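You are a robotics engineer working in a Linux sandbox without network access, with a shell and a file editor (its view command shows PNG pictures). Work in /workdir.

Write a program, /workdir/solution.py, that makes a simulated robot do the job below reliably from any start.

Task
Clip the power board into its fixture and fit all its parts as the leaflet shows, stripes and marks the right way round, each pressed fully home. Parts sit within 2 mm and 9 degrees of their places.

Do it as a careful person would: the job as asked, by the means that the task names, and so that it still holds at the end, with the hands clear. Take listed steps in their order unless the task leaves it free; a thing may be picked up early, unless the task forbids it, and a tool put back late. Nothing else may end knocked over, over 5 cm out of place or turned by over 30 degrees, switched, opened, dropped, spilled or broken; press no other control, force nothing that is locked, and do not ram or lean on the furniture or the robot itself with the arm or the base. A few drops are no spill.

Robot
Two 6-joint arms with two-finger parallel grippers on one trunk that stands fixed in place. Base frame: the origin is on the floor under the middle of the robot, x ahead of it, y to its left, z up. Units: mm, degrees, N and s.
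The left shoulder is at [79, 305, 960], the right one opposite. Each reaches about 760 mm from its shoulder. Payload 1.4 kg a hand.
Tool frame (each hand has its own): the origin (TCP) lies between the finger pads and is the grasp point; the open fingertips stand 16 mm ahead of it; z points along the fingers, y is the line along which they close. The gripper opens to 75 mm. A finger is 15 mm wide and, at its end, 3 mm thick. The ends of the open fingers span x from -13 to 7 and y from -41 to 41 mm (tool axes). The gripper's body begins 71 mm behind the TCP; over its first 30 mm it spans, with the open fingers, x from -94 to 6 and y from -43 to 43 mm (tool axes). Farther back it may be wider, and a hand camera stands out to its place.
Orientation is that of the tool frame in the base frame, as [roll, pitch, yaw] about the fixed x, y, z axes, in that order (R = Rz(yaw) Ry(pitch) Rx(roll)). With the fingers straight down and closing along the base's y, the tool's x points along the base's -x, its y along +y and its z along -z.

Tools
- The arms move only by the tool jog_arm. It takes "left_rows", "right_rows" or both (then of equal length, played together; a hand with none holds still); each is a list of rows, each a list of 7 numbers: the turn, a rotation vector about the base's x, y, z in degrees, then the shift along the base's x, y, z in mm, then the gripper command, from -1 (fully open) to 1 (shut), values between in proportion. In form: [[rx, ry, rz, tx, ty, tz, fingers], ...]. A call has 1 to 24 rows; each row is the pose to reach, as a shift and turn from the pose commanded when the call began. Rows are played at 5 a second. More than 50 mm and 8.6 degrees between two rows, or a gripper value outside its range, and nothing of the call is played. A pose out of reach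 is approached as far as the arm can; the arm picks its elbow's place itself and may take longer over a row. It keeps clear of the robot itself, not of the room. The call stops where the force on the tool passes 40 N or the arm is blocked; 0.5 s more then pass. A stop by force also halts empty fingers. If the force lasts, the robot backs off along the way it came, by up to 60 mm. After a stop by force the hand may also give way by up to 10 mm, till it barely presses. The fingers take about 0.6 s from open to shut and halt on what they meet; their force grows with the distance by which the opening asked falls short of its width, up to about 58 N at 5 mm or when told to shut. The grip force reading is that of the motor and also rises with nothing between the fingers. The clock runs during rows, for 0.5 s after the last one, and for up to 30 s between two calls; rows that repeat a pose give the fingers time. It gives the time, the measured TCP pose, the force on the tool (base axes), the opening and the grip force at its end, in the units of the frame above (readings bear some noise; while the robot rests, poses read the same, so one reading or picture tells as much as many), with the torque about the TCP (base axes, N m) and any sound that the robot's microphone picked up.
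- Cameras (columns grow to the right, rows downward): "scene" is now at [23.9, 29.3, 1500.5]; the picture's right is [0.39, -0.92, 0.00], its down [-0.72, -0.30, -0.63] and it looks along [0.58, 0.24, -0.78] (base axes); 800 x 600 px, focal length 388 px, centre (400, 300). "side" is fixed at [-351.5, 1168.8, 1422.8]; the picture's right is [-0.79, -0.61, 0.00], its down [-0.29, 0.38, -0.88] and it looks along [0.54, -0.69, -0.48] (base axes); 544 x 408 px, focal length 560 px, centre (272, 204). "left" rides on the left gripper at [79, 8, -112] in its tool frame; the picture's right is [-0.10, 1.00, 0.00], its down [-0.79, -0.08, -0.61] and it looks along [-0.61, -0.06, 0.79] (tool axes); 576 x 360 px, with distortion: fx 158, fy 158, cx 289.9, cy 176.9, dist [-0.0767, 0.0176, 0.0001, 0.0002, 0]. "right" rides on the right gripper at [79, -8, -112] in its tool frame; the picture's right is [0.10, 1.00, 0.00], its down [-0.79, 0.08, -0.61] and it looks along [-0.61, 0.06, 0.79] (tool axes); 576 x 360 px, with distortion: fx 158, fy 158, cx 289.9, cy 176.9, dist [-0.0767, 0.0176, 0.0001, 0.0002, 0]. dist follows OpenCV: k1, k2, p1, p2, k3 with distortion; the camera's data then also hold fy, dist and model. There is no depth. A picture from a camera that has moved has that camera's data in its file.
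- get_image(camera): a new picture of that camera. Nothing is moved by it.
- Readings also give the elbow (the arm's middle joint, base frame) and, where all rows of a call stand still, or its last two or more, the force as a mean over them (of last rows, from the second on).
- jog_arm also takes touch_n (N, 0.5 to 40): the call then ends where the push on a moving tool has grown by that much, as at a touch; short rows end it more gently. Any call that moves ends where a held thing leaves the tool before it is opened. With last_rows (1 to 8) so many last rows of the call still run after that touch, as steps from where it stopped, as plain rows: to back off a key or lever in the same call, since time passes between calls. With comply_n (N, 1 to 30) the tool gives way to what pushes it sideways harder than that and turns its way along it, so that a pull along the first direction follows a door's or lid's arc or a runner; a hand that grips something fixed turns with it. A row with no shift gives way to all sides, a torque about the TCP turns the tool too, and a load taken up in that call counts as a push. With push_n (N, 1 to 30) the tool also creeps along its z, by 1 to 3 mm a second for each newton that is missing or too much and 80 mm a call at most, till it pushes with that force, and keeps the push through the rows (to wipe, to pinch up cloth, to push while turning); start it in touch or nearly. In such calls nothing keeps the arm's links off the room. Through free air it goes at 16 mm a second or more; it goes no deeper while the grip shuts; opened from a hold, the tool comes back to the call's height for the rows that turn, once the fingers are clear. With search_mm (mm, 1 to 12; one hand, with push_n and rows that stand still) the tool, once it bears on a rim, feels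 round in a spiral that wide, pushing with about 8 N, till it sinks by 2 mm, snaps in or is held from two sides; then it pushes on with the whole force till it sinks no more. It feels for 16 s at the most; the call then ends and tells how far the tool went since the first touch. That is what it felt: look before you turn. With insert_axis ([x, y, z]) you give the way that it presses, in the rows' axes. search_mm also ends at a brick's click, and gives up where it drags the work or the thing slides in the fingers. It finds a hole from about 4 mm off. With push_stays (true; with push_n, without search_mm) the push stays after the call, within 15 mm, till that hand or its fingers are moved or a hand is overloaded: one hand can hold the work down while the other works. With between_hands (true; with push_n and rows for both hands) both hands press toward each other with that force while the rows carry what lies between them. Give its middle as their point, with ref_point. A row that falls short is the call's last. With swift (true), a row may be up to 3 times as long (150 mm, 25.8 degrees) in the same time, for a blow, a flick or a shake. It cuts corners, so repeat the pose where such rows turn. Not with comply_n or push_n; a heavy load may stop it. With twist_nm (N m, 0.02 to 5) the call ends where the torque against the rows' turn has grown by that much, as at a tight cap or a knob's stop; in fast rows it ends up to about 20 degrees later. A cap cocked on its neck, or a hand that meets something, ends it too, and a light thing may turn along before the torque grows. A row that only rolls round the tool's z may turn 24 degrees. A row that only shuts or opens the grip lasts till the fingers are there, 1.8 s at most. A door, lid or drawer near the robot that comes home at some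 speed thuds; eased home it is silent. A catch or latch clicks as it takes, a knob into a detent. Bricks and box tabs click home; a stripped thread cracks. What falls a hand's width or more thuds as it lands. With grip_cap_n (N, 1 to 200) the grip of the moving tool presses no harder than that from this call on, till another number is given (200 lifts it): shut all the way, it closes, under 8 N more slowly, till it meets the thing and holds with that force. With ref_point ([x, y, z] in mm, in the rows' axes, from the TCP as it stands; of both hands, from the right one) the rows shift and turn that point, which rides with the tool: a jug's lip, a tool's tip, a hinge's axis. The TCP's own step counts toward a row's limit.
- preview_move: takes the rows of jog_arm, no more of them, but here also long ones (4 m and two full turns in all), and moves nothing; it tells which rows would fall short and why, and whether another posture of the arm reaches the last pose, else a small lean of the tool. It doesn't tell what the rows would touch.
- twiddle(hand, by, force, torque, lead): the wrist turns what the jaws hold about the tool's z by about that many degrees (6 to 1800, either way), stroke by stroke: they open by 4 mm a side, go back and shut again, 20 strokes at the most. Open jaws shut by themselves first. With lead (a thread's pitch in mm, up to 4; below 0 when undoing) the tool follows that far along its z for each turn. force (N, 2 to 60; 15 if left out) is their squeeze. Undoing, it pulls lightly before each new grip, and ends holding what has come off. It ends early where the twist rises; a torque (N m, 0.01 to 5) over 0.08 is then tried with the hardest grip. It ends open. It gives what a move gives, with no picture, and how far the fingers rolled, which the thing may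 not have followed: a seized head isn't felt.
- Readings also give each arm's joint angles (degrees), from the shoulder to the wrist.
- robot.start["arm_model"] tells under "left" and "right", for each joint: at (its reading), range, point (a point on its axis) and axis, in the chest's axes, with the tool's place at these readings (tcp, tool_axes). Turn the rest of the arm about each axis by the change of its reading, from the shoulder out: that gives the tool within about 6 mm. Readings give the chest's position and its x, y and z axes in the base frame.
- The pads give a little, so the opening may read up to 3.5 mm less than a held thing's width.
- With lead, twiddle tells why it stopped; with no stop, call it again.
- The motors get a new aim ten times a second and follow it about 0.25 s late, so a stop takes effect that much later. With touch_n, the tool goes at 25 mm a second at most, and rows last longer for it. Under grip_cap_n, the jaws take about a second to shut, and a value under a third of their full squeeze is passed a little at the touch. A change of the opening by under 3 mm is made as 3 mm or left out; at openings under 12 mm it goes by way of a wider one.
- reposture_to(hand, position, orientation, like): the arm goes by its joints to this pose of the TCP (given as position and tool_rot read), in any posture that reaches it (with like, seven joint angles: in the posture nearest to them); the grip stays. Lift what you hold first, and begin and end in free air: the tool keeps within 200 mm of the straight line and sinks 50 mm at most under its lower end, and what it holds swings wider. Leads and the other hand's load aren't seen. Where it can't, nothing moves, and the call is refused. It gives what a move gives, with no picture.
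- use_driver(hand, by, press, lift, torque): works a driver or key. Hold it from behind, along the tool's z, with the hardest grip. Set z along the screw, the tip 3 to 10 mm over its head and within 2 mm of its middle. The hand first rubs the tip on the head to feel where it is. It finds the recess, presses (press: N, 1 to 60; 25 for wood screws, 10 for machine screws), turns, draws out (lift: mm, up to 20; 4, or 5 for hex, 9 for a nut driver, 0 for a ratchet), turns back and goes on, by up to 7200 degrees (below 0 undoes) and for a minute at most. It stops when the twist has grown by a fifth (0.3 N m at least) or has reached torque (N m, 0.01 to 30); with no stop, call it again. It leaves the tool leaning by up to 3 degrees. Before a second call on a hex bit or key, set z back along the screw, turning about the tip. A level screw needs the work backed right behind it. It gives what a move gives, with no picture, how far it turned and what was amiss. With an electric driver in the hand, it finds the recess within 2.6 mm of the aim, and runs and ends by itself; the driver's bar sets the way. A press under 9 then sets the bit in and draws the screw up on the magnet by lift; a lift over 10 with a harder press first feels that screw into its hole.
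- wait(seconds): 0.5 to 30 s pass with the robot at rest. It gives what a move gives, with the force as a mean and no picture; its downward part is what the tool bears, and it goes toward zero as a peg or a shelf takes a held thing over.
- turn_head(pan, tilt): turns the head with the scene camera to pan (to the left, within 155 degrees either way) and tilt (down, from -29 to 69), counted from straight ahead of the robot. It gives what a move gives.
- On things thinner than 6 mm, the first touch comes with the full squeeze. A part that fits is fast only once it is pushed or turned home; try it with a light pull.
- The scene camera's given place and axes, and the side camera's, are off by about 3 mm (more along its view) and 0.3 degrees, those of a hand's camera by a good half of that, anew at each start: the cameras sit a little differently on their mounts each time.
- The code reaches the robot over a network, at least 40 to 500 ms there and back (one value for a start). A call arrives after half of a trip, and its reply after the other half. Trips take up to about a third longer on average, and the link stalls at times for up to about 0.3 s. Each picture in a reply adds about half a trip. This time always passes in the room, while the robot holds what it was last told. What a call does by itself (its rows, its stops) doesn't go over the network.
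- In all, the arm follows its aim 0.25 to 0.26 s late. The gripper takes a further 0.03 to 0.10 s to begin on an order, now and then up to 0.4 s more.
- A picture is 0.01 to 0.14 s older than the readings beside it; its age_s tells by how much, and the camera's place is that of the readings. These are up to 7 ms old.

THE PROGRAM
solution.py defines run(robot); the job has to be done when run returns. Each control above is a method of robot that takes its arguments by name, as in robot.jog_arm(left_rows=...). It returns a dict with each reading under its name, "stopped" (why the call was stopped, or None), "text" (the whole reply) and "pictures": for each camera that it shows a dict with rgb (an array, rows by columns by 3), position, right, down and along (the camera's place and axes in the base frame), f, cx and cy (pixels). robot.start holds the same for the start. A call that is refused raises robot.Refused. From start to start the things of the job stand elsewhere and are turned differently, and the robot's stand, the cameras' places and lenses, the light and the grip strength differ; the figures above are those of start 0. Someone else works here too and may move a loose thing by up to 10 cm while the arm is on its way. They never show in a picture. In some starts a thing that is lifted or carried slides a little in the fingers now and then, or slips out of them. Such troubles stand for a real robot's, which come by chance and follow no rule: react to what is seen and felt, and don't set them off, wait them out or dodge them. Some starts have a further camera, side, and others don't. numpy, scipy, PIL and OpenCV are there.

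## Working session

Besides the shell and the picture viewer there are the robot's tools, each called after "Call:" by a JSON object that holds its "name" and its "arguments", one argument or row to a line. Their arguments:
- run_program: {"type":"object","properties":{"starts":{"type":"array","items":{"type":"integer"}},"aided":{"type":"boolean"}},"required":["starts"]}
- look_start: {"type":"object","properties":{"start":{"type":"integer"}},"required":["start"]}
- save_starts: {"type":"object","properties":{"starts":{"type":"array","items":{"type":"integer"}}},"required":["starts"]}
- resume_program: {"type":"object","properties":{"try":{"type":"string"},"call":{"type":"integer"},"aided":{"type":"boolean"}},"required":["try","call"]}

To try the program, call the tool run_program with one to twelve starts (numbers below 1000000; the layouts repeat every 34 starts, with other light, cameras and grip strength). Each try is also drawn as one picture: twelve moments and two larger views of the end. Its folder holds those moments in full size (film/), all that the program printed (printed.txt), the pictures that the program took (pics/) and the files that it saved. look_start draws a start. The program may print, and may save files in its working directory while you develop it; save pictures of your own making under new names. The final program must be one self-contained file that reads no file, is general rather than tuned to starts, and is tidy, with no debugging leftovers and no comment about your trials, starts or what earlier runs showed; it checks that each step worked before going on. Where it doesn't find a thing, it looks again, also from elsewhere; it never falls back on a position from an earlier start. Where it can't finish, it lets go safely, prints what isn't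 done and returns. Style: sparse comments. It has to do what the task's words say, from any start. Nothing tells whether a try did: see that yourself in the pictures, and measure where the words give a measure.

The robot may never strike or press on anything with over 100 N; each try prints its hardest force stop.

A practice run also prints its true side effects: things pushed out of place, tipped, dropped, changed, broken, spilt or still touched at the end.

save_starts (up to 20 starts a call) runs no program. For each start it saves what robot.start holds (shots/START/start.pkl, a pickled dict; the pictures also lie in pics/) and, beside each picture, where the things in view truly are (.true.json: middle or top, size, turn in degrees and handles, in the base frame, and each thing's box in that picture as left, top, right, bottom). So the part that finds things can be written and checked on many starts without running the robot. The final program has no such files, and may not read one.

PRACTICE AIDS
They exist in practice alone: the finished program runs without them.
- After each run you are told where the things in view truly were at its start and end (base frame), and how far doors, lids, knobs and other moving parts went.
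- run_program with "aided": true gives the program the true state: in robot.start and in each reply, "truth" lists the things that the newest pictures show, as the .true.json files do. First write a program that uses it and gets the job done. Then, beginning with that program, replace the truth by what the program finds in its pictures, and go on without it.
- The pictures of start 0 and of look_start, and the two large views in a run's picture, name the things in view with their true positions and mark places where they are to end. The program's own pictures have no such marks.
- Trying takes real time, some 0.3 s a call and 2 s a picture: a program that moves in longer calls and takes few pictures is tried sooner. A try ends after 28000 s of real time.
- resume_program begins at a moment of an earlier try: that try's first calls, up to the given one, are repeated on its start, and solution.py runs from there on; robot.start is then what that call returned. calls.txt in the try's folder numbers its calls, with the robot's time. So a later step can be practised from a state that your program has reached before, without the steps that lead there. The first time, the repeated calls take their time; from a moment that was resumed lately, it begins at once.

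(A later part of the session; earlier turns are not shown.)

```bash
cd /workdir && ls && wc -l src/*.py
```

```text
__pycache__
build.py
cal.pkl
crop.py
dev.py
exp.py
geo.py
kin.py
last.sh
lib.py
mont.py
o1.txt
o2.txt
off.py
ortho.py
pics
rot.py
runs
shots
solution.py
src
start0
t1.py
t10.py
t11.py
t12.py
t13.py
t14.py
t15.py
t16.py
t17.py
t18.py
t19.py
t2.py
t20.py
t21.py
t22.py
t3.py
t4.py
t5.py
t6.py
t7.py
t8.py
t9.py
tab.py
tune.py
v
vz.py
  180 src/a_geometry.py
  377 src/b_models.py
  346 src/c_vision.py
  229 src/d_robot.py
  126 src/e_grasps.py
  217 src/f_cell.py
  107 src/g_plan.py
 1582 total
```

```bash
cd /workdir && cat src/a_geometry.py src/b_models.py
```

```text
"""Clips the power board into its fixture and fits its parts as the leaflet shows."""
import itertools
import math
from dataclasses import dataclass, field
from functools import cached_property, lru_cache, partial

import cv2
import numpy as np
from scipy.linalg import block_diag
from scipy.spatial import ConvexHull
from scipy.spatial.transform import Rotation

cv2.setNumThreads(1)

TABLE = 740.0
SIDE = {"left": 1, "right": -1}
OTHER = {"left": "right", "right": "left"}
UP = np.array([0.0, 0.0, 1.0])
rad, deg, norm = np.radians, np.degrees, np.linalg.norm


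# ---------------------------------------------------------------- geometry

def about(axis, a):
    R, i, j = np.zeros(np.shape(a) + (3, 3)), (axis + 1) % 3, (axis + 2) % 3
    R[..., axis, axis], R[..., i, i], R[..., j, i] = 1, np.cos(a), np.sin(a)
    R[..., j, j], R[..., i, j] = R[..., i, i], -R[..., j, i]
    return R


rx, ry, rz = (partial(about, axis) for axis in range(3))


def pose(R=None, p=(0, 0, 0)):
    T = np.zeros(np.broadcast_shapes(np.shape(R)[:-2], np.shape(p)[:-1]) + (4, 4))
    T[..., :3, :3], T[..., :3, 3], T[..., 3, 3] = np.eye(3) if R is None else R, p, 1
    return T


def inv(T):
    R = np.swapaxes(T[..., :3, :3], -1, -2)
    return pose(R, -(R @ T[..., :3, 3:])[..., 0])


def apply(T, P):
    """Points under one pose, or under each of many."""
    P = np.asarray(P, float)
    return P @ np.swapaxes(T[..., :3, :3], -1, -2) + (T[..., None, :3, 3] if T.ndim > 2 and P.ndim > 1 else T[..., :3, 3])


def shifted(T, d):
    return pose(T[..., :3, :3], T[..., :3, 3] + d)


def rotvec(R):
    return cv2.Rodrigues(np.ascontiguousarray(R, float))[0].ravel()


def rotation(v):
    return cv2.Rodrigues(np.ascontiguousarray(v, float))[0]


def twist(v):
    return pose(rotation(v[3:]), v[:3])


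def untwist(T):
    return np.r_[T[:3, 3], Rotation.from_matrix(T[:3, :3]).as_rotvec()]


def skew(p):
    return np.array([[0, -p[2], p[1]], [p[2], 0, -p[0]], [-p[1], p[0], 0]])


def adjoint(T):
    R = T[:3, :3]
    return np.block([[R, skew(T[:3, 3]) @ R], [np.zeros((3, 3)), R]])


def spread(shift, turn, frame=None):
    """Covariance of a pose, from deviations (mm, degrees) in a frame that is given in the pose's own."""
    C = np.diag(np.r_[np.broadcast_to(shift, 3), rad(np.broadcast_to(turn, 3))] ** 2)
    return C if frame is None else adjoint(frame) @ C @ adjoint(frame).T


def unit(v):
    return np.asarray(v, float) / max(norm(v), 1e-9)


def angle(A, B):
    return deg(np.arccos(np.clip(((A[..., :3, :3] * B[..., :3, :3]).sum((-1, -2)) - 1) / 2, -1, 1)))


def heading(T):
    return math.atan2(T[1, 0], T[0, 0])


def aim(yaw, lean, roll=0.0):
    """Tool orientation: its camera looks toward yaw, and the fingers lean that way from straight down."""
    return rz(rad(yaw)) @ rx(rad(roll)) @ ry(rad(180 - lean))


# ---------------------------------------------------------------- arm

LIMITS = rad([[-148, 173], [-88, 118], [28, 175], [-88, 88], [-88, 88], [-118, 118]])
UPPER, FORE, BEND = 264.0, math.hypot(245, 60), math.atan2(60, 245)
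FLANGE = np.array([44, 0, 166.3])
LINK_MASSES = 1.2, 1.0, 0.45, 0.4, 0.6
LINK_CENTRES = (0, 0, 132), (-50, 0, 120), (0, 0, 55), (0, 0, 35), (-40, 0, -85)
GIVE = rad([0, 0.06, 0.03, 0.4, 0.3, 0.3])
BACKLASH = rad([0.19, 0.06, 0.02, 0.02, 0.05, 0.07])
FRICTION = rad([0.24, 0.84, 0.33, 0.25, 0.33, 0.3])
STIFFNESS = np.array([80.0, 80, 80, 10, 10, 10])


def links(hand, q):
    """Frames at the shoulder, the elbow, the wrist's two joints and the TCP."""
    s, q = SIDE[hand], np.moveaxis(q, -1, 0)
    R = rz(-s * q[0])
    shoulder = pose(R @ ry(q[1]), [60, s * 300, 960] + R @ [20, 0, 0])
    elbow = shoulder @ pose(ry(q[2]), [0, 0, UPPER])
    wrist = elbow @ pose(ry(q[3]), [-60, 0, 245])
    swivel = wrist @ pose(rx(-s * q[4]), [0, 0, 74])
    R = rz(-s * q[5])
    return shoulder, elbow, wrist, swivel, swivel @ pose(R, R @ FLANGE)


def forward(hand, q):
    return links(hand, q)[-1]


def inverse(hand, T):
    """Joint angles for tool poses; out of reach, the elbow comes out beyond its limit."""
    s, R = SIDE[hand], T[..., :3, :3]
    x, y, z = np.moveaxis(T[..., :3, 3] - R @ FLANGE - (60, s * 300, 960), -1, 0)
    turn = np.arctan2(y, x)
    M = rz(-turn) @ R
    pitch = np.arctan2(M[..., 0, 2], M[..., 2, 2]) % (2 * math.pi)
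    r, z = np.hypot(x, y) - 20 - 74 * np.sin(pitch), z - 74 * np.cos(pitch)
    c = np.clip((r * r + z * z - UPPER ** 2 - FORE ** 2) / (2 * UPPER * FORE), -1, 1)
    bend = np.arccos(c)
    lift = np.arctan2(r, z) - np.arctan2(FORE * np.sin(bend), UPPER + FORE * c)
    return np.stack([-s * turn, lift, bend + BEND, pitch - lift - bend - BEND,
                     s * np.arcsin(np.clip(M[..., 1, 2], -1, 1)), -s * np.arctan2(M[..., 1, 0], M[..., 1, 1])], -1)


def slack(q):
    """Degrees to the nearest joint limit."""
    return deg(np.minimum(q - LIMITS[:, 0], LIMITS[:, 1] - q).min(-1))


def limbs(hand, q):
    """Middles of balls, about 50 mm in radius, that fill an arm from its upper half on; the last two are the hand."""
    frames = links(hand, q)
    spots = ([(0, 0, 110), (0, 0, 190)], [(0, 0, 0), (-55, 0, 60), (-60, 0, 120), (-60, 0, 180)], [(0, 0, 0)], [(0, 0, 0)],
             [(-44, 0, -90), (0, 0, -10)])
    return np.concatenate([apply(T, P) for T, P in zip(frames, spots)], -2)


def axes(hand, frames):
    """Direction of each joint's axis, and a point on it."""
    s, (shoulder, elbow, wrist, swivel, tool) = SIDE[hand], frames
    ways = [(0, 0, -s), shoulder[:3, 1], elbow[:3, 1], wrist[:3, 1], -s * swivel[:3, 0], -s * tool[:3, 2]]
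    return np.array(ways), np.array([(60, s * 300, 960)] + [T[:3, 3] for T in (shoulder, elbow, wrist, swivel, swivel)])


def sag(hand, q):
    """How far the arm's weight bends each joint beyond its reading."""
    frames = links(hand, q)
    ways, points = axes(hand, frames)
    centres = np.array([apply(T, c) for T, c in zip(frames, LINK_CENTRES)])
    moments = np.cross(centres - points[:, None], -9.81e-3 * UP) * (np.arange(1, 6) >= np.arange(6)[:, None])[..., None]
    return GIVE * np.einsum("jk,jlk,l->j", ways, moments, LINK_MASSES)


def mount(hand):
    """The hand camera in the tool frame."""
    s = SIDE[hand]
    along, right = unit([-0.6088, -0.0598 * s, 0.791]), unit([-0.0598 * s, 0.6088, 0])
    return pose(np.stack([right, np.cross(along, right), along], 1), [78.6, 7.4 * s, -112])


# ---------------------------------------------------------------- shapes of the things

# Typical colour of a face that looks up, and how far a face may depart from it.
PAINTS = {
    "white": ((190, 186, 180), 25), "black": ((34, 33, 35), 20), "metal": ((125, 125, 127), 70),
    "purple": ((62, 38, 118), 15), "brown": ((80, 46, 38), 15), "blue": ((40, 100, 175), 15),
    "green": ((50, 135, 68), 15), "orange": ((165, 80, 35), 15), "yellow": ((190, 165, 45), 15),
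    "copper": ((125, 78, 45), 25), "core": ((45, 120, 72), 20), "alloy": ((130, 130, 133), 40),
    "resist": ((26, 82, 45), 25), "ink": ((170, 112, 142), 25), "brass": ((110, 90, 35), 30),
    "amber": ((200, 135, 50), 20), "frame": ((52, 50, 56), 30), "floor": ((85, 86, 86), 30),
    "rail": ((135, 135, 133), 50), "pink": ((175, 115, 130), 20), "lid": ((125, 128, 135), 40),
    "finger": ((42, 41, 42), 25),
}
PAINT = {name: k for k, name in enumerate(PAINTS)}
COLOURS = np.array([c for c, _ in PAINTS.values()], np.float32)
LEEWAY = np.array([d for _, d in PAINTS.values()], np.float32)
CORNERS = np.array(list(itertools.product((-1, 1), repeat=3)), float)


class Solid:
    """A box, or a cylinder along one of its axes."""

    planes = np.zeros((0, 4))

    def __init__(self, paint, x, y, z, axis=None):
        span = np.array([(-s, s) if np.isscalar(s) else s for s in (x, y, z)], float)
        self.paint, self.axis = PAINT[paint], axis
        self.centre, self.half = span.mean(1), np.abs(span[:, 1] - span[:, 0]) / 2
        self.corners = self.centre + CORNERS * self.half

    def outline(self):
        """Points whose hull is the solid."""
        if self.axis is None:
            return self.corners
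        ring = [(math.cos(a), math.sin(a), end) for a in rad(np.arange(0, 360, 15)) for end in (-1, 1)]
        return self.centre + np.roll(ring, self.axis + 1, 1) * self.half

    def distance(self, P):
        d = np.abs(P - self.centre) - self.half
        if self.axis is not None:
            a, b = (self.axis + 1) % 3, (self.axis + 2) % 3
            d = np.stack([d[..., self.axis], np.hypot(P[..., a] - self.centre[a], P[..., b] - self.centre[b]) - self.half[a]], -1)
        return norm(np.maximum(d, 0), axis=-1) + np.minimum(d.max(-1), 0)


class Wedge(Solid):
    """The hull of some points."""

    def __init__(self, paint, points):
        points = np.array(points, float)
        super().__init__(paint, *zip(points.min(0), points.max(0)))
        self.corners = points
        self.planes = np.unique(ConvexHull(points).equations.round(5), axis=0)

    def distance(self, P):
        return (P @ self.planes[:, :3].T + self.planes[:, 3]).max(-1)


def near(c, r):
    return c - r, c + r


def post(paint, x, y, r, z):
    return Solid(paint, near(x, r), near(y, r), z, 2)


class Model:
    """Solids in a thing's own frame; marks(points, normals, paints) recolours spots on them."""

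    def __init__(self, solids, marks=None, ink=None):
        self.solids, self.marks, self.ink = solids, marks, ink
        corners = np.concatenate([s.corners for s in solids])
        self.box = Solid("black", *zip(corners.min(0), corners.max(0)))

    def distance(self, P):
        return np.min([s.distance(P) for s in self.solids], 0)

    @cached_property
    def hull(self):
        points = np.concatenate([s.outline() for s in self.solids])
        return points[ConvexHull(points).vertices]

    @cached_property
    def middle(self):
        return np.average([s.centre for s in self.solids], 0, [s.half.prod() for s in self.solids])

    def resting(self, down):
        """The pose on a level with one side down and the middle over the origin."""
        R = rx(math.pi) if down[2] > 0.999 else rotation(unit(np.cross(down, -UP)) * math.acos(-down[2]))
        return pose(R, [*-(R @ self.middle)[:2], -(self.hull @ R[2]).min()])


def mark(paints, where, paint):
    paints[where] = PAINT[paint]


PIN = 5.0


def pins(places):
    return [post("metal", x, y, 0.55, (-PIN + 0.3, 0)) for x, y in places]


def capacitor(paint, r, height, pitch):
    def marks(P, N, paints):
        top = N[:, 2] > 0.9
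        mark(paints, top & (np.hypot(P[:, 0], P[:, 1]) < r - 1.2), "lid")
        mark(paints, top & (P[:, 0] < -0.45 * r), "white")
        mark(paints, (P[:, 0] < -0.86 * r) & (np.abs(N[:, 2]) < 0.5), "white")
    return Model([post(paint, 0, 0, r, (0, height))] + pins([(-pitch / 2, 0), (pitch / 2, 0)]), marks)


def terminal(paint, ways):
    xs = 10.0 * (np.arange(ways) - (ways - 1) / 2)

    def marks(P, N, paints):
        off = np.abs(P[:, :1] - xs).min(1)
        mark(paints, (N[:, 2] > 0.9) & (np.hypot(off, P[:, 1]) < 3.2) & (P[:, 2] < 18.2), "black")
        mark(paints, (N[:, 1] < -0.9) & (off < 2.8) & (np.abs(P[:, 2] - 6.5) < 3.2), "black")
    screws = [post("metal", x, 0, 2.2, (17, 18.6)) for x in xs]
    return Model([Solid(paint, 5 * ways, 7, (0, 18))] + screws + pins([(x, 0) for x in xs]), marks)


def header():
    def marks(P, N, paints):
        mark(paints, (N[:, 2] > 0.9) & (np.abs(P[:, 0]) < 4.4) & (np.abs(P[:, 1]) < 10.4), "black")
    return Model([Solid("white", 6, 12, (0, 15)), Solid("white", (6, 8), 4, (7, 14))] + pins([(0, -6), (0, 6)]), marks)


def relay():
    def marks(P, N, paints):
        top = (N[:, 2] > 0.9) & (np.abs(P[:, 1]) < 5.7)
        mark(paints, top & (np.abs(P[:, 0] + 11.5) < 2), "white")
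        mark(paints, top & (np.abs(P[:, 0] - 2.5) < 8.5) & (np.abs(P[:, 1]) < 1.6) & (P[:, 0] % 1 < 0.45), "white")
    return Model([Solid("blue", 14.5, 6.5, (0, 20.5))] + pins([(-10, -3.75), (-10, 3.75), (10, 0)]), marks)


def choke():
    def marks(P, N, paints):
        ring = paints == PAINT["copper"]
        r = np.hypot(P[:, 0], P[:, 2] - 15)
        mark(paints, ring & (np.abs(P[:, 0]) < 0.36 * r), "core")
        mark(paints, ring & (r < 4), "black")
    return Model([Solid("white", 13, 9, (0, 2.5)), Solid("copper", 12.5, 7, near(15, 12.5), 1),
                  Solid("white", 0.7, 7.8, (2.5, 28))] + pins(itertools.product((-9, 9), (-6, 6))), marks)


def transformer():
    def marks(P, N, paints):
        top = (N[:, 2] > 0.9) & (P[:, 2] > 32)
        mark(paints, top & (np.abs(P[:, 0]) < 17) & (np.abs(P[:, 1]) < 4.5), "yellow")
        mark(paints, top & (np.hypot(P[:, 0] + 17.5, P[:, 1] + 3) < 2.4), "white")
        mark(paints, (N[:, 1] < -0.9) & (np.abs(P[:, 0]) < 9) & (np.abs(P[:, 2] - 16) < 4.5), "white")
    z = (5, 27)
    coil = [Solid("yellow", 15, 11, z), Solid("yellow", 9, 17, z)]
    coil += [post("yellow", x, y, 6, z) for x in (-9, 9) for y in (-11, 11)]
    legs = pins([(-12, -13), (12, -13), (-12, 13), (0, 13), (12, 13)])
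    return Model([Solid("black", 21, 6, (0, 32.5)), Solid("black", 17, 17.5, (0, 3))] + coil + legs, marks)


def regulator():
    fins = [Solid("alloy", near(x, 0.8), (-4, 11.5), (0, 39)) for x in np.linspace(-16.2, 16.2, 7)]
    device = [Solid("black", 8, (-11.5, -6.5), (6, 26))]
    legs = pins([(-14, 3.8), (14, 3.8), (-5, -9.4), (0, -9.4), (5, -9.4)])
    return Model([Solid("alloy", 17, (-6.5, -3), (0, 39))] + fins + device + legs)


def fuse():
    def marks(P, N, paints):
        mark(paints, np.abs(P[:, 0]) > 9.5, "metal")
    return Model([Solid("white", 19, 5.1, 5.1, 0)], marks)


INK_STEP = 0.25
HOLDER = np.array([-16.0, -7.0])


def silkscreen():
    """How much white there is on the board, as a picture."""
    k = 4 / INK_STEP
    img = np.zeros((int(130 * k), int(200 * k)), np.uint8)

    def at(x, y):
        return round((x + 100) * k), round((65 - y) * k)

    def disc(x, y, r, value=255, start=0, end=360):
        cv2.ellipse(img, at(x, y), (round(r * k),) * 2, 0, start, end, value, -1)

    def patch(x, y, w, h, value=255):
        cv2.rectangle(img, at(x - w / 2, y - h / 2), at(x + w / 2, y + h / 2), value, -1)

    def text(words, x, y, w, h):
        sheet = np.zeros((90, 60 * len(words)), np.uint8)
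        cv2.putText(sheet, words, (10, 70), cv2.FONT_HERSHEY_SIMPLEX, 2, 255, 8)
        u, v, du, dv = cv2.boundingRect(sheet)
        (a, b), (c, d) = at(x - w / 2, y + h / 2), at(x + w / 2, y - h / 2)
        img[b:d, a:c] = cv2.resize(sheet[v:v + dv, u:u + du], (c - a, d - b), interpolation=cv2.INTER_AREA)

    for slot in SLOTS:
        kind, (x, y) = KINDS[slot.kind], slot.place
        w, h = kind.outline
        if kind.axis == 2:
            disc(x, y, w / 2 + 0.3)
            disc(x, y, w / 2 - 0.3, 0)
            disc(x, y, w / 2, 255, 90 + slot.turn, 270 + slot.turn)
        elif w:
            patch(x, y, w + 0.6, h + 0.6)
            patch(x, y, w - 0.6, h - 0.6, 0)
        if slot.kind == "relay":
            patch(x - w / 2 + 1.4, y, 2.8, h)
        for hole in slot.holes():
            disc(*hole, 2.4, 170)
            disc(*hole, 1.15, 0)
    patch(91, -7, 3.2, 8.2)
    disc(-5, 31, 2.2)
    for x in (-92, 92):
        disc(x, -58, 3.6, 170)
        disc(x, -58, 2.2, 0)
    cv2.fillConvexPoly(img, np.array([at(-97, 62), at(-85, 62), at(-97, 50)]), 235)
    for words, x, y, w in (("C1", -68, 52, 8.6), ("C2", -32, 52, 8.8), ("U2", 70, 52.2, 8.8), ("L1", -66.2, 6.8, 8),
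                           ("C3", 31.8, 5.8, 8.8), ("C4", 56.9, 5.8, 9), ("J3", 82, 9.6, 8.2), ("F1", -16, -19, 8),
                           ("J1", -64.2, -34.2, 7.8), ("K1", -20, -34.6, 8.8), ("K2", 19, -34.6, 9), ("J2", 64, -34.2, 8),
                           ("PWR-48", -10.9, -60, 22), ("REV B", 12.3, -60, 17.4)):
        text(words, x, y, w, 5 if len(words) == 2 else 4)
    img = cv2.resize(img, None, fx=0.25, fy=0.25, interpolation=cv2.INTER_AREA)
    return cv2.GaussianBlur(img.astype(np.float32) / 255, (0, 0), 0.8)


def board_model():
    x, y = HOLDER
    holder = [Solid("black", near(x, 22), near(y, 8), (0, 7))]
    holder += [Solid("black", near(x + s * 21, 1), near(y, 4), (7, 14)) for s in (-1, 1)]
    holder += [Solid("brass", near(x + s * 14, 3.5), near(y + t * 5.6, 0.6), (7, 19)) for s in (-1, 1) for t in (-1, 1)]
    return Model([Solid("resist", 100, 65, (-1.6, 0))] + holder, ink=silkscreen())


def fixture_model():
    def marks(P, N, paints):
        x, y = P[:, 0], P[:, 1]
        top = (N[:, 2] > 0.9) & (np.abs(P[:, 2]) < 0.1)
        mark(paints, top & (x > -117.8) & (y - 82 > 1.3 * (x + 103.3)), "yellow")
        mark(paints, top & (np.abs(x - 1.5) < 48) & (np.abs(y + 74) < 2.6), "lid")
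        screw = np.hypot(np.abs(np.abs(x) - 80) - 40, np.abs(y) - 86) < 1.6
        mark(paints, screw & (N[:, 2] > 0.9), "black")
    solids = [Solid("floor", 100, 65, (-12, -10.3))]
    for s in (-1, 1):
        solids += [Solid("frame", (s * 100.5, s * 130), 90, (-12, 0)), Solid("frame", 100.5, (s * 65.5, s * 90), (-12, 0)),
                   Solid("frame", (s * 95, s * 100.5), 65.5, (-12, -1.8)), Solid("frame", 95, (s * 60, s * 65.5), (-12, -1.8)),
                   Solid("frame", (s * 86, s * 95), (-60, -52), (-12, -1.8)), post("metal", s * 92, -58, 1.6, (-2, 1.5)),
                   Solid("rail", 130, (s * 82, s * 90), (0, 4))]
        solids += [Solid("floor", (s * 130, s * 146), near(y, 10), (-12, -9)) for y in (-60, 60)]
    return Model(solids, marks)


def clip_model():
    return Model([Solid("amber", (-7.5, 15.3), 4.9, (0.3, 3.4)), Solid("amber", (-6.5, 14.4), 2.1, (3.4, 15.5)),
                  post("metal", 0, 0, 2, (15, 16))])


# Sections of a finger: z, the x of its slanted edge, its inner and its outer face.
FINGER = (16, -5, 0, 2.9), (-8, -26.5, 0.7, 6.8), (-46, -70, 3.2, 22.3), (-52, -94, 3.2, 27), (-66, -94, 3.2, 27)
EDGE = 6.5


@lru_cache(32)
def fingers(gap, pieces=2):
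    return Model([Wedge("finger", [(x, s * (gap / 2 + y), z) for z, slant, *faces in FINGER[k:k + 2] for x in (slant, EDGE) for y in faces])
                  for s in (-1, 1) for k in range(pieces)])


@lru_cache(32)
def gripper(hand, gap, camera=True):
    y = 9 * SIDE[hand]
    body = [Solid("finger", (-94, 7), 43, (-92, -65)), post("finger", -44, 0, 29, (-200, -92))]
    stalk = [Solid("finger", (-20, 90), near(y, 10), (-130, -113)), Solid("finger", (73, 103), near(y, 12), (-139, -109))]
    return Model(fingers(gap, 4).solids + body + stalk * camera)


@lru_cache(32)
def bulk(hand, gap):
    """Balls (x, y, z, radius) that fill the gripper; those far from the fingertips are generous."""
    balls = []
    for z in (14.6, 11, 7, 2, -4, -11, -19, -28, -39, -54):
        slant, inner, outer = (np.interp(-z, [-f[0] for f in FINGER], [f[k] for f in FINGER]) for k in (1, 2, 3))
        r = (outer - inner) / 2
        for x in np.linspace(slant + r, EDGE - r, int((EDGE - slant) / (2.5 + 1.3 * r)) + 1):
            balls += [(x, s * (gap / 2 + inner + r), z, r + max(-0.04 * z, 0)) for s in (-1, 1)]
    balls += [(x, y, -78, 20) for x in (-81, -56, -31, -6) for y in (-30, -10, 10, 30)]
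    balls += [(-44, 0, z, 34) for z in (-110, -140, -170)] + [(x, 9 * SIDE[hand], -122, 13) for x in (0, 20, 40, 60)]
    return np.array(balls + [(88, 9 * SIDE[hand], -124, 19)])


@dataclass
class Pinch:
    """Two opposite faces to grip: those of a box across one axis."""
    axis: int
    x: object
    y: object
    z: object


@dataclass(eq=False)
class Kind:
    """A sort of part: its outline on the board, its grips, its flattest side, and the axis that it is round about."""
    model: Model
    outline: tuple = (0, 0)
    pinches: tuple = ()
    down: tuple = (0, 0, -1)
    axis: int = None
    marked: bool = True

    def spins(self, step):
        return [np.eye(4)] if self.axis is None else list(pose(about(self.axis, rad(np.arange(0, 360, step)))))

    @cached_property
    def alike(self):
        """Turns that change nothing."""
        return np.array([np.eye(4)] if self.marked else [pose(rz(a)) @ S for a in (0, math.pi) for S in self.spins(15)])

    @cached_property
    def flips(self):
        """Turns that leave the bulk as it is, but not the marks or the pins."""
        centre = pose(None, self.model.middle)
        halves = [np.eye(4)] + [pose(about(k, math.pi)) for k in (range(3) if self.axis is None else (0,))]
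        turns = [centre @ H @ S @ inv(centre) for H in halves for S in self.spins(30)]
        return [T for T in turns if angle(T, self.alike).min() > 1]

    @cached_property
    def rests(self):
        """The ways in which the part can lie on a level, the likeliest first."""
        downs = []
        for down in [S[:3, :3] @ self.down for S in self.spins(45)] + [*np.eye(3), *-np.eye(3)]:
            if all((self.alike[:, :3, :3] @ other @ down).max() < 0.9 for other in downs):
                downs.append(down)
        return [self.model.resting(down) for down in downs]


@dataclass
class Slot:
    kind: str
    place: tuple
    turn: int = 0

    def holes(self):
        legs = [s.centre for s in KINDS[self.kind].model.solids if s.centre[2] < -1]
        return [(rz(rad(self.turn)) @ c)[:2] + self.place for c in legs]


KINDS = {
    "header": Kind(header(), (14, 25.6), (Pinch(1, 6, 12, (0, 15)), Pinch(0, (-6, 8), 4, (7, 14))), (0.94, 0, -0.342)),
    "fuse": Kind(fuse(), (0, 0), (Pinch(1, 17, 5.1, 1.5),), axis=0, marked=False),
    "choke": Kind(choke(), (27.8, 19.6), (Pinch(1, 10, 7.5, (6, 26)), Pinch(0, 12.5, 7, (12, 18))), marked=False),
    "small capacitor": Kind(capacitor("purple", 8, 25, 7.5), (18, 18), (Pinch(1, 1.5, 8, (0, 25)),), (-1, 0, 0), 2),
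    "relay": Kind(relay(), (31, 14.8), (Pinch(1, 14.5, 6.5, (0, 20.5)), Pinch(0, 14.5, 6.5, (0, 20.5)))),
    "four-way terminal": Kind(terminal("orange", 4), (41.8, 15.6), (Pinch(1, 20, 7, (0, 18)), Pinch(0, 20, 7, (0, 18))), (0, -1, 0)),
    "three-way terminal": Kind(terminal("green", 3), (32, 15.6), (Pinch(1, 15, 7, (0, 18)), Pinch(0, 15, 7, (0, 18))), (0, -1, 0)),
    "transformer": Kind(transformer(), (43.6, 36.8), (Pinch(1, 9, 17, (5, 27)), Pinch(0, 21, 6, (0, 32.5)))),
    "regulator": Kind(regulator(), (35.8, 26), (Pinch(0, 17, (-6.5, 11.5), (0, 39)), Pinch(1, 8, 11.5, (6, 26))), (0, -1, 0)),
    "large capacitor": Kind(capacitor("brown", 12.5, 40.5, 10), (26.8, 26.8), (Pinch(1, 1.5, 12.5, (0, 40.5)),), (-1, 0, 0), 2),
}
SLOTS = [
    Slot("header", (82, -7)), Slot("fuse", tuple(HOLDER)),
    Slot("choke", (-66, -7)), Slot("small capacitor", (32, -7)), Slot("small capacitor", (57, -7), 180),
    Slot("relay", (-20, -46)), Slot("relay", (19, -46)),
    Slot("four-way terminal", (64, -46)), Slot("three-way terminal", (-64, -46)),
    Slot("transformer", (20, 35)),
    Slot("regulator", (70, 35)), Slot("large capacitor", (-32, 35)), Slot("large capacitor", (-68, 35)),
]
BOARD = Kind(board_model(), (0, 0), tuple(Pinch(axis, near(HOLDER[0], 22), near(HOLDER[1], 8), (0, 7)) for axis in (0, 1)))
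PIVOTS = list(itertools.product((-109, 109), (-28, 28)))
FIXTURE, CLIP = fixture_model(), clip_model()
OPEN_FIXTURE = Model(FIXTURE.solids + [Solid("amber", near(x, s.half[1]), y + np.sign(y) * np.array(near(s.centre[0], s.half[0])),
                                             near(s.centre[2], s.half[2])) for x, y in PIVOTS for s in CLIP.solids[:2]], FIXTURE.marks)
PLINTH = Model([Solid("black", (-75, 158), 412, (878, 895)), post("black", 0, 0, 110, (0, 880)), post("black", -46, 0, 45, (890, 1450))]
               + [post("black", 60, y, 55, (890, 1000)) for y in (-300, 300)])
```

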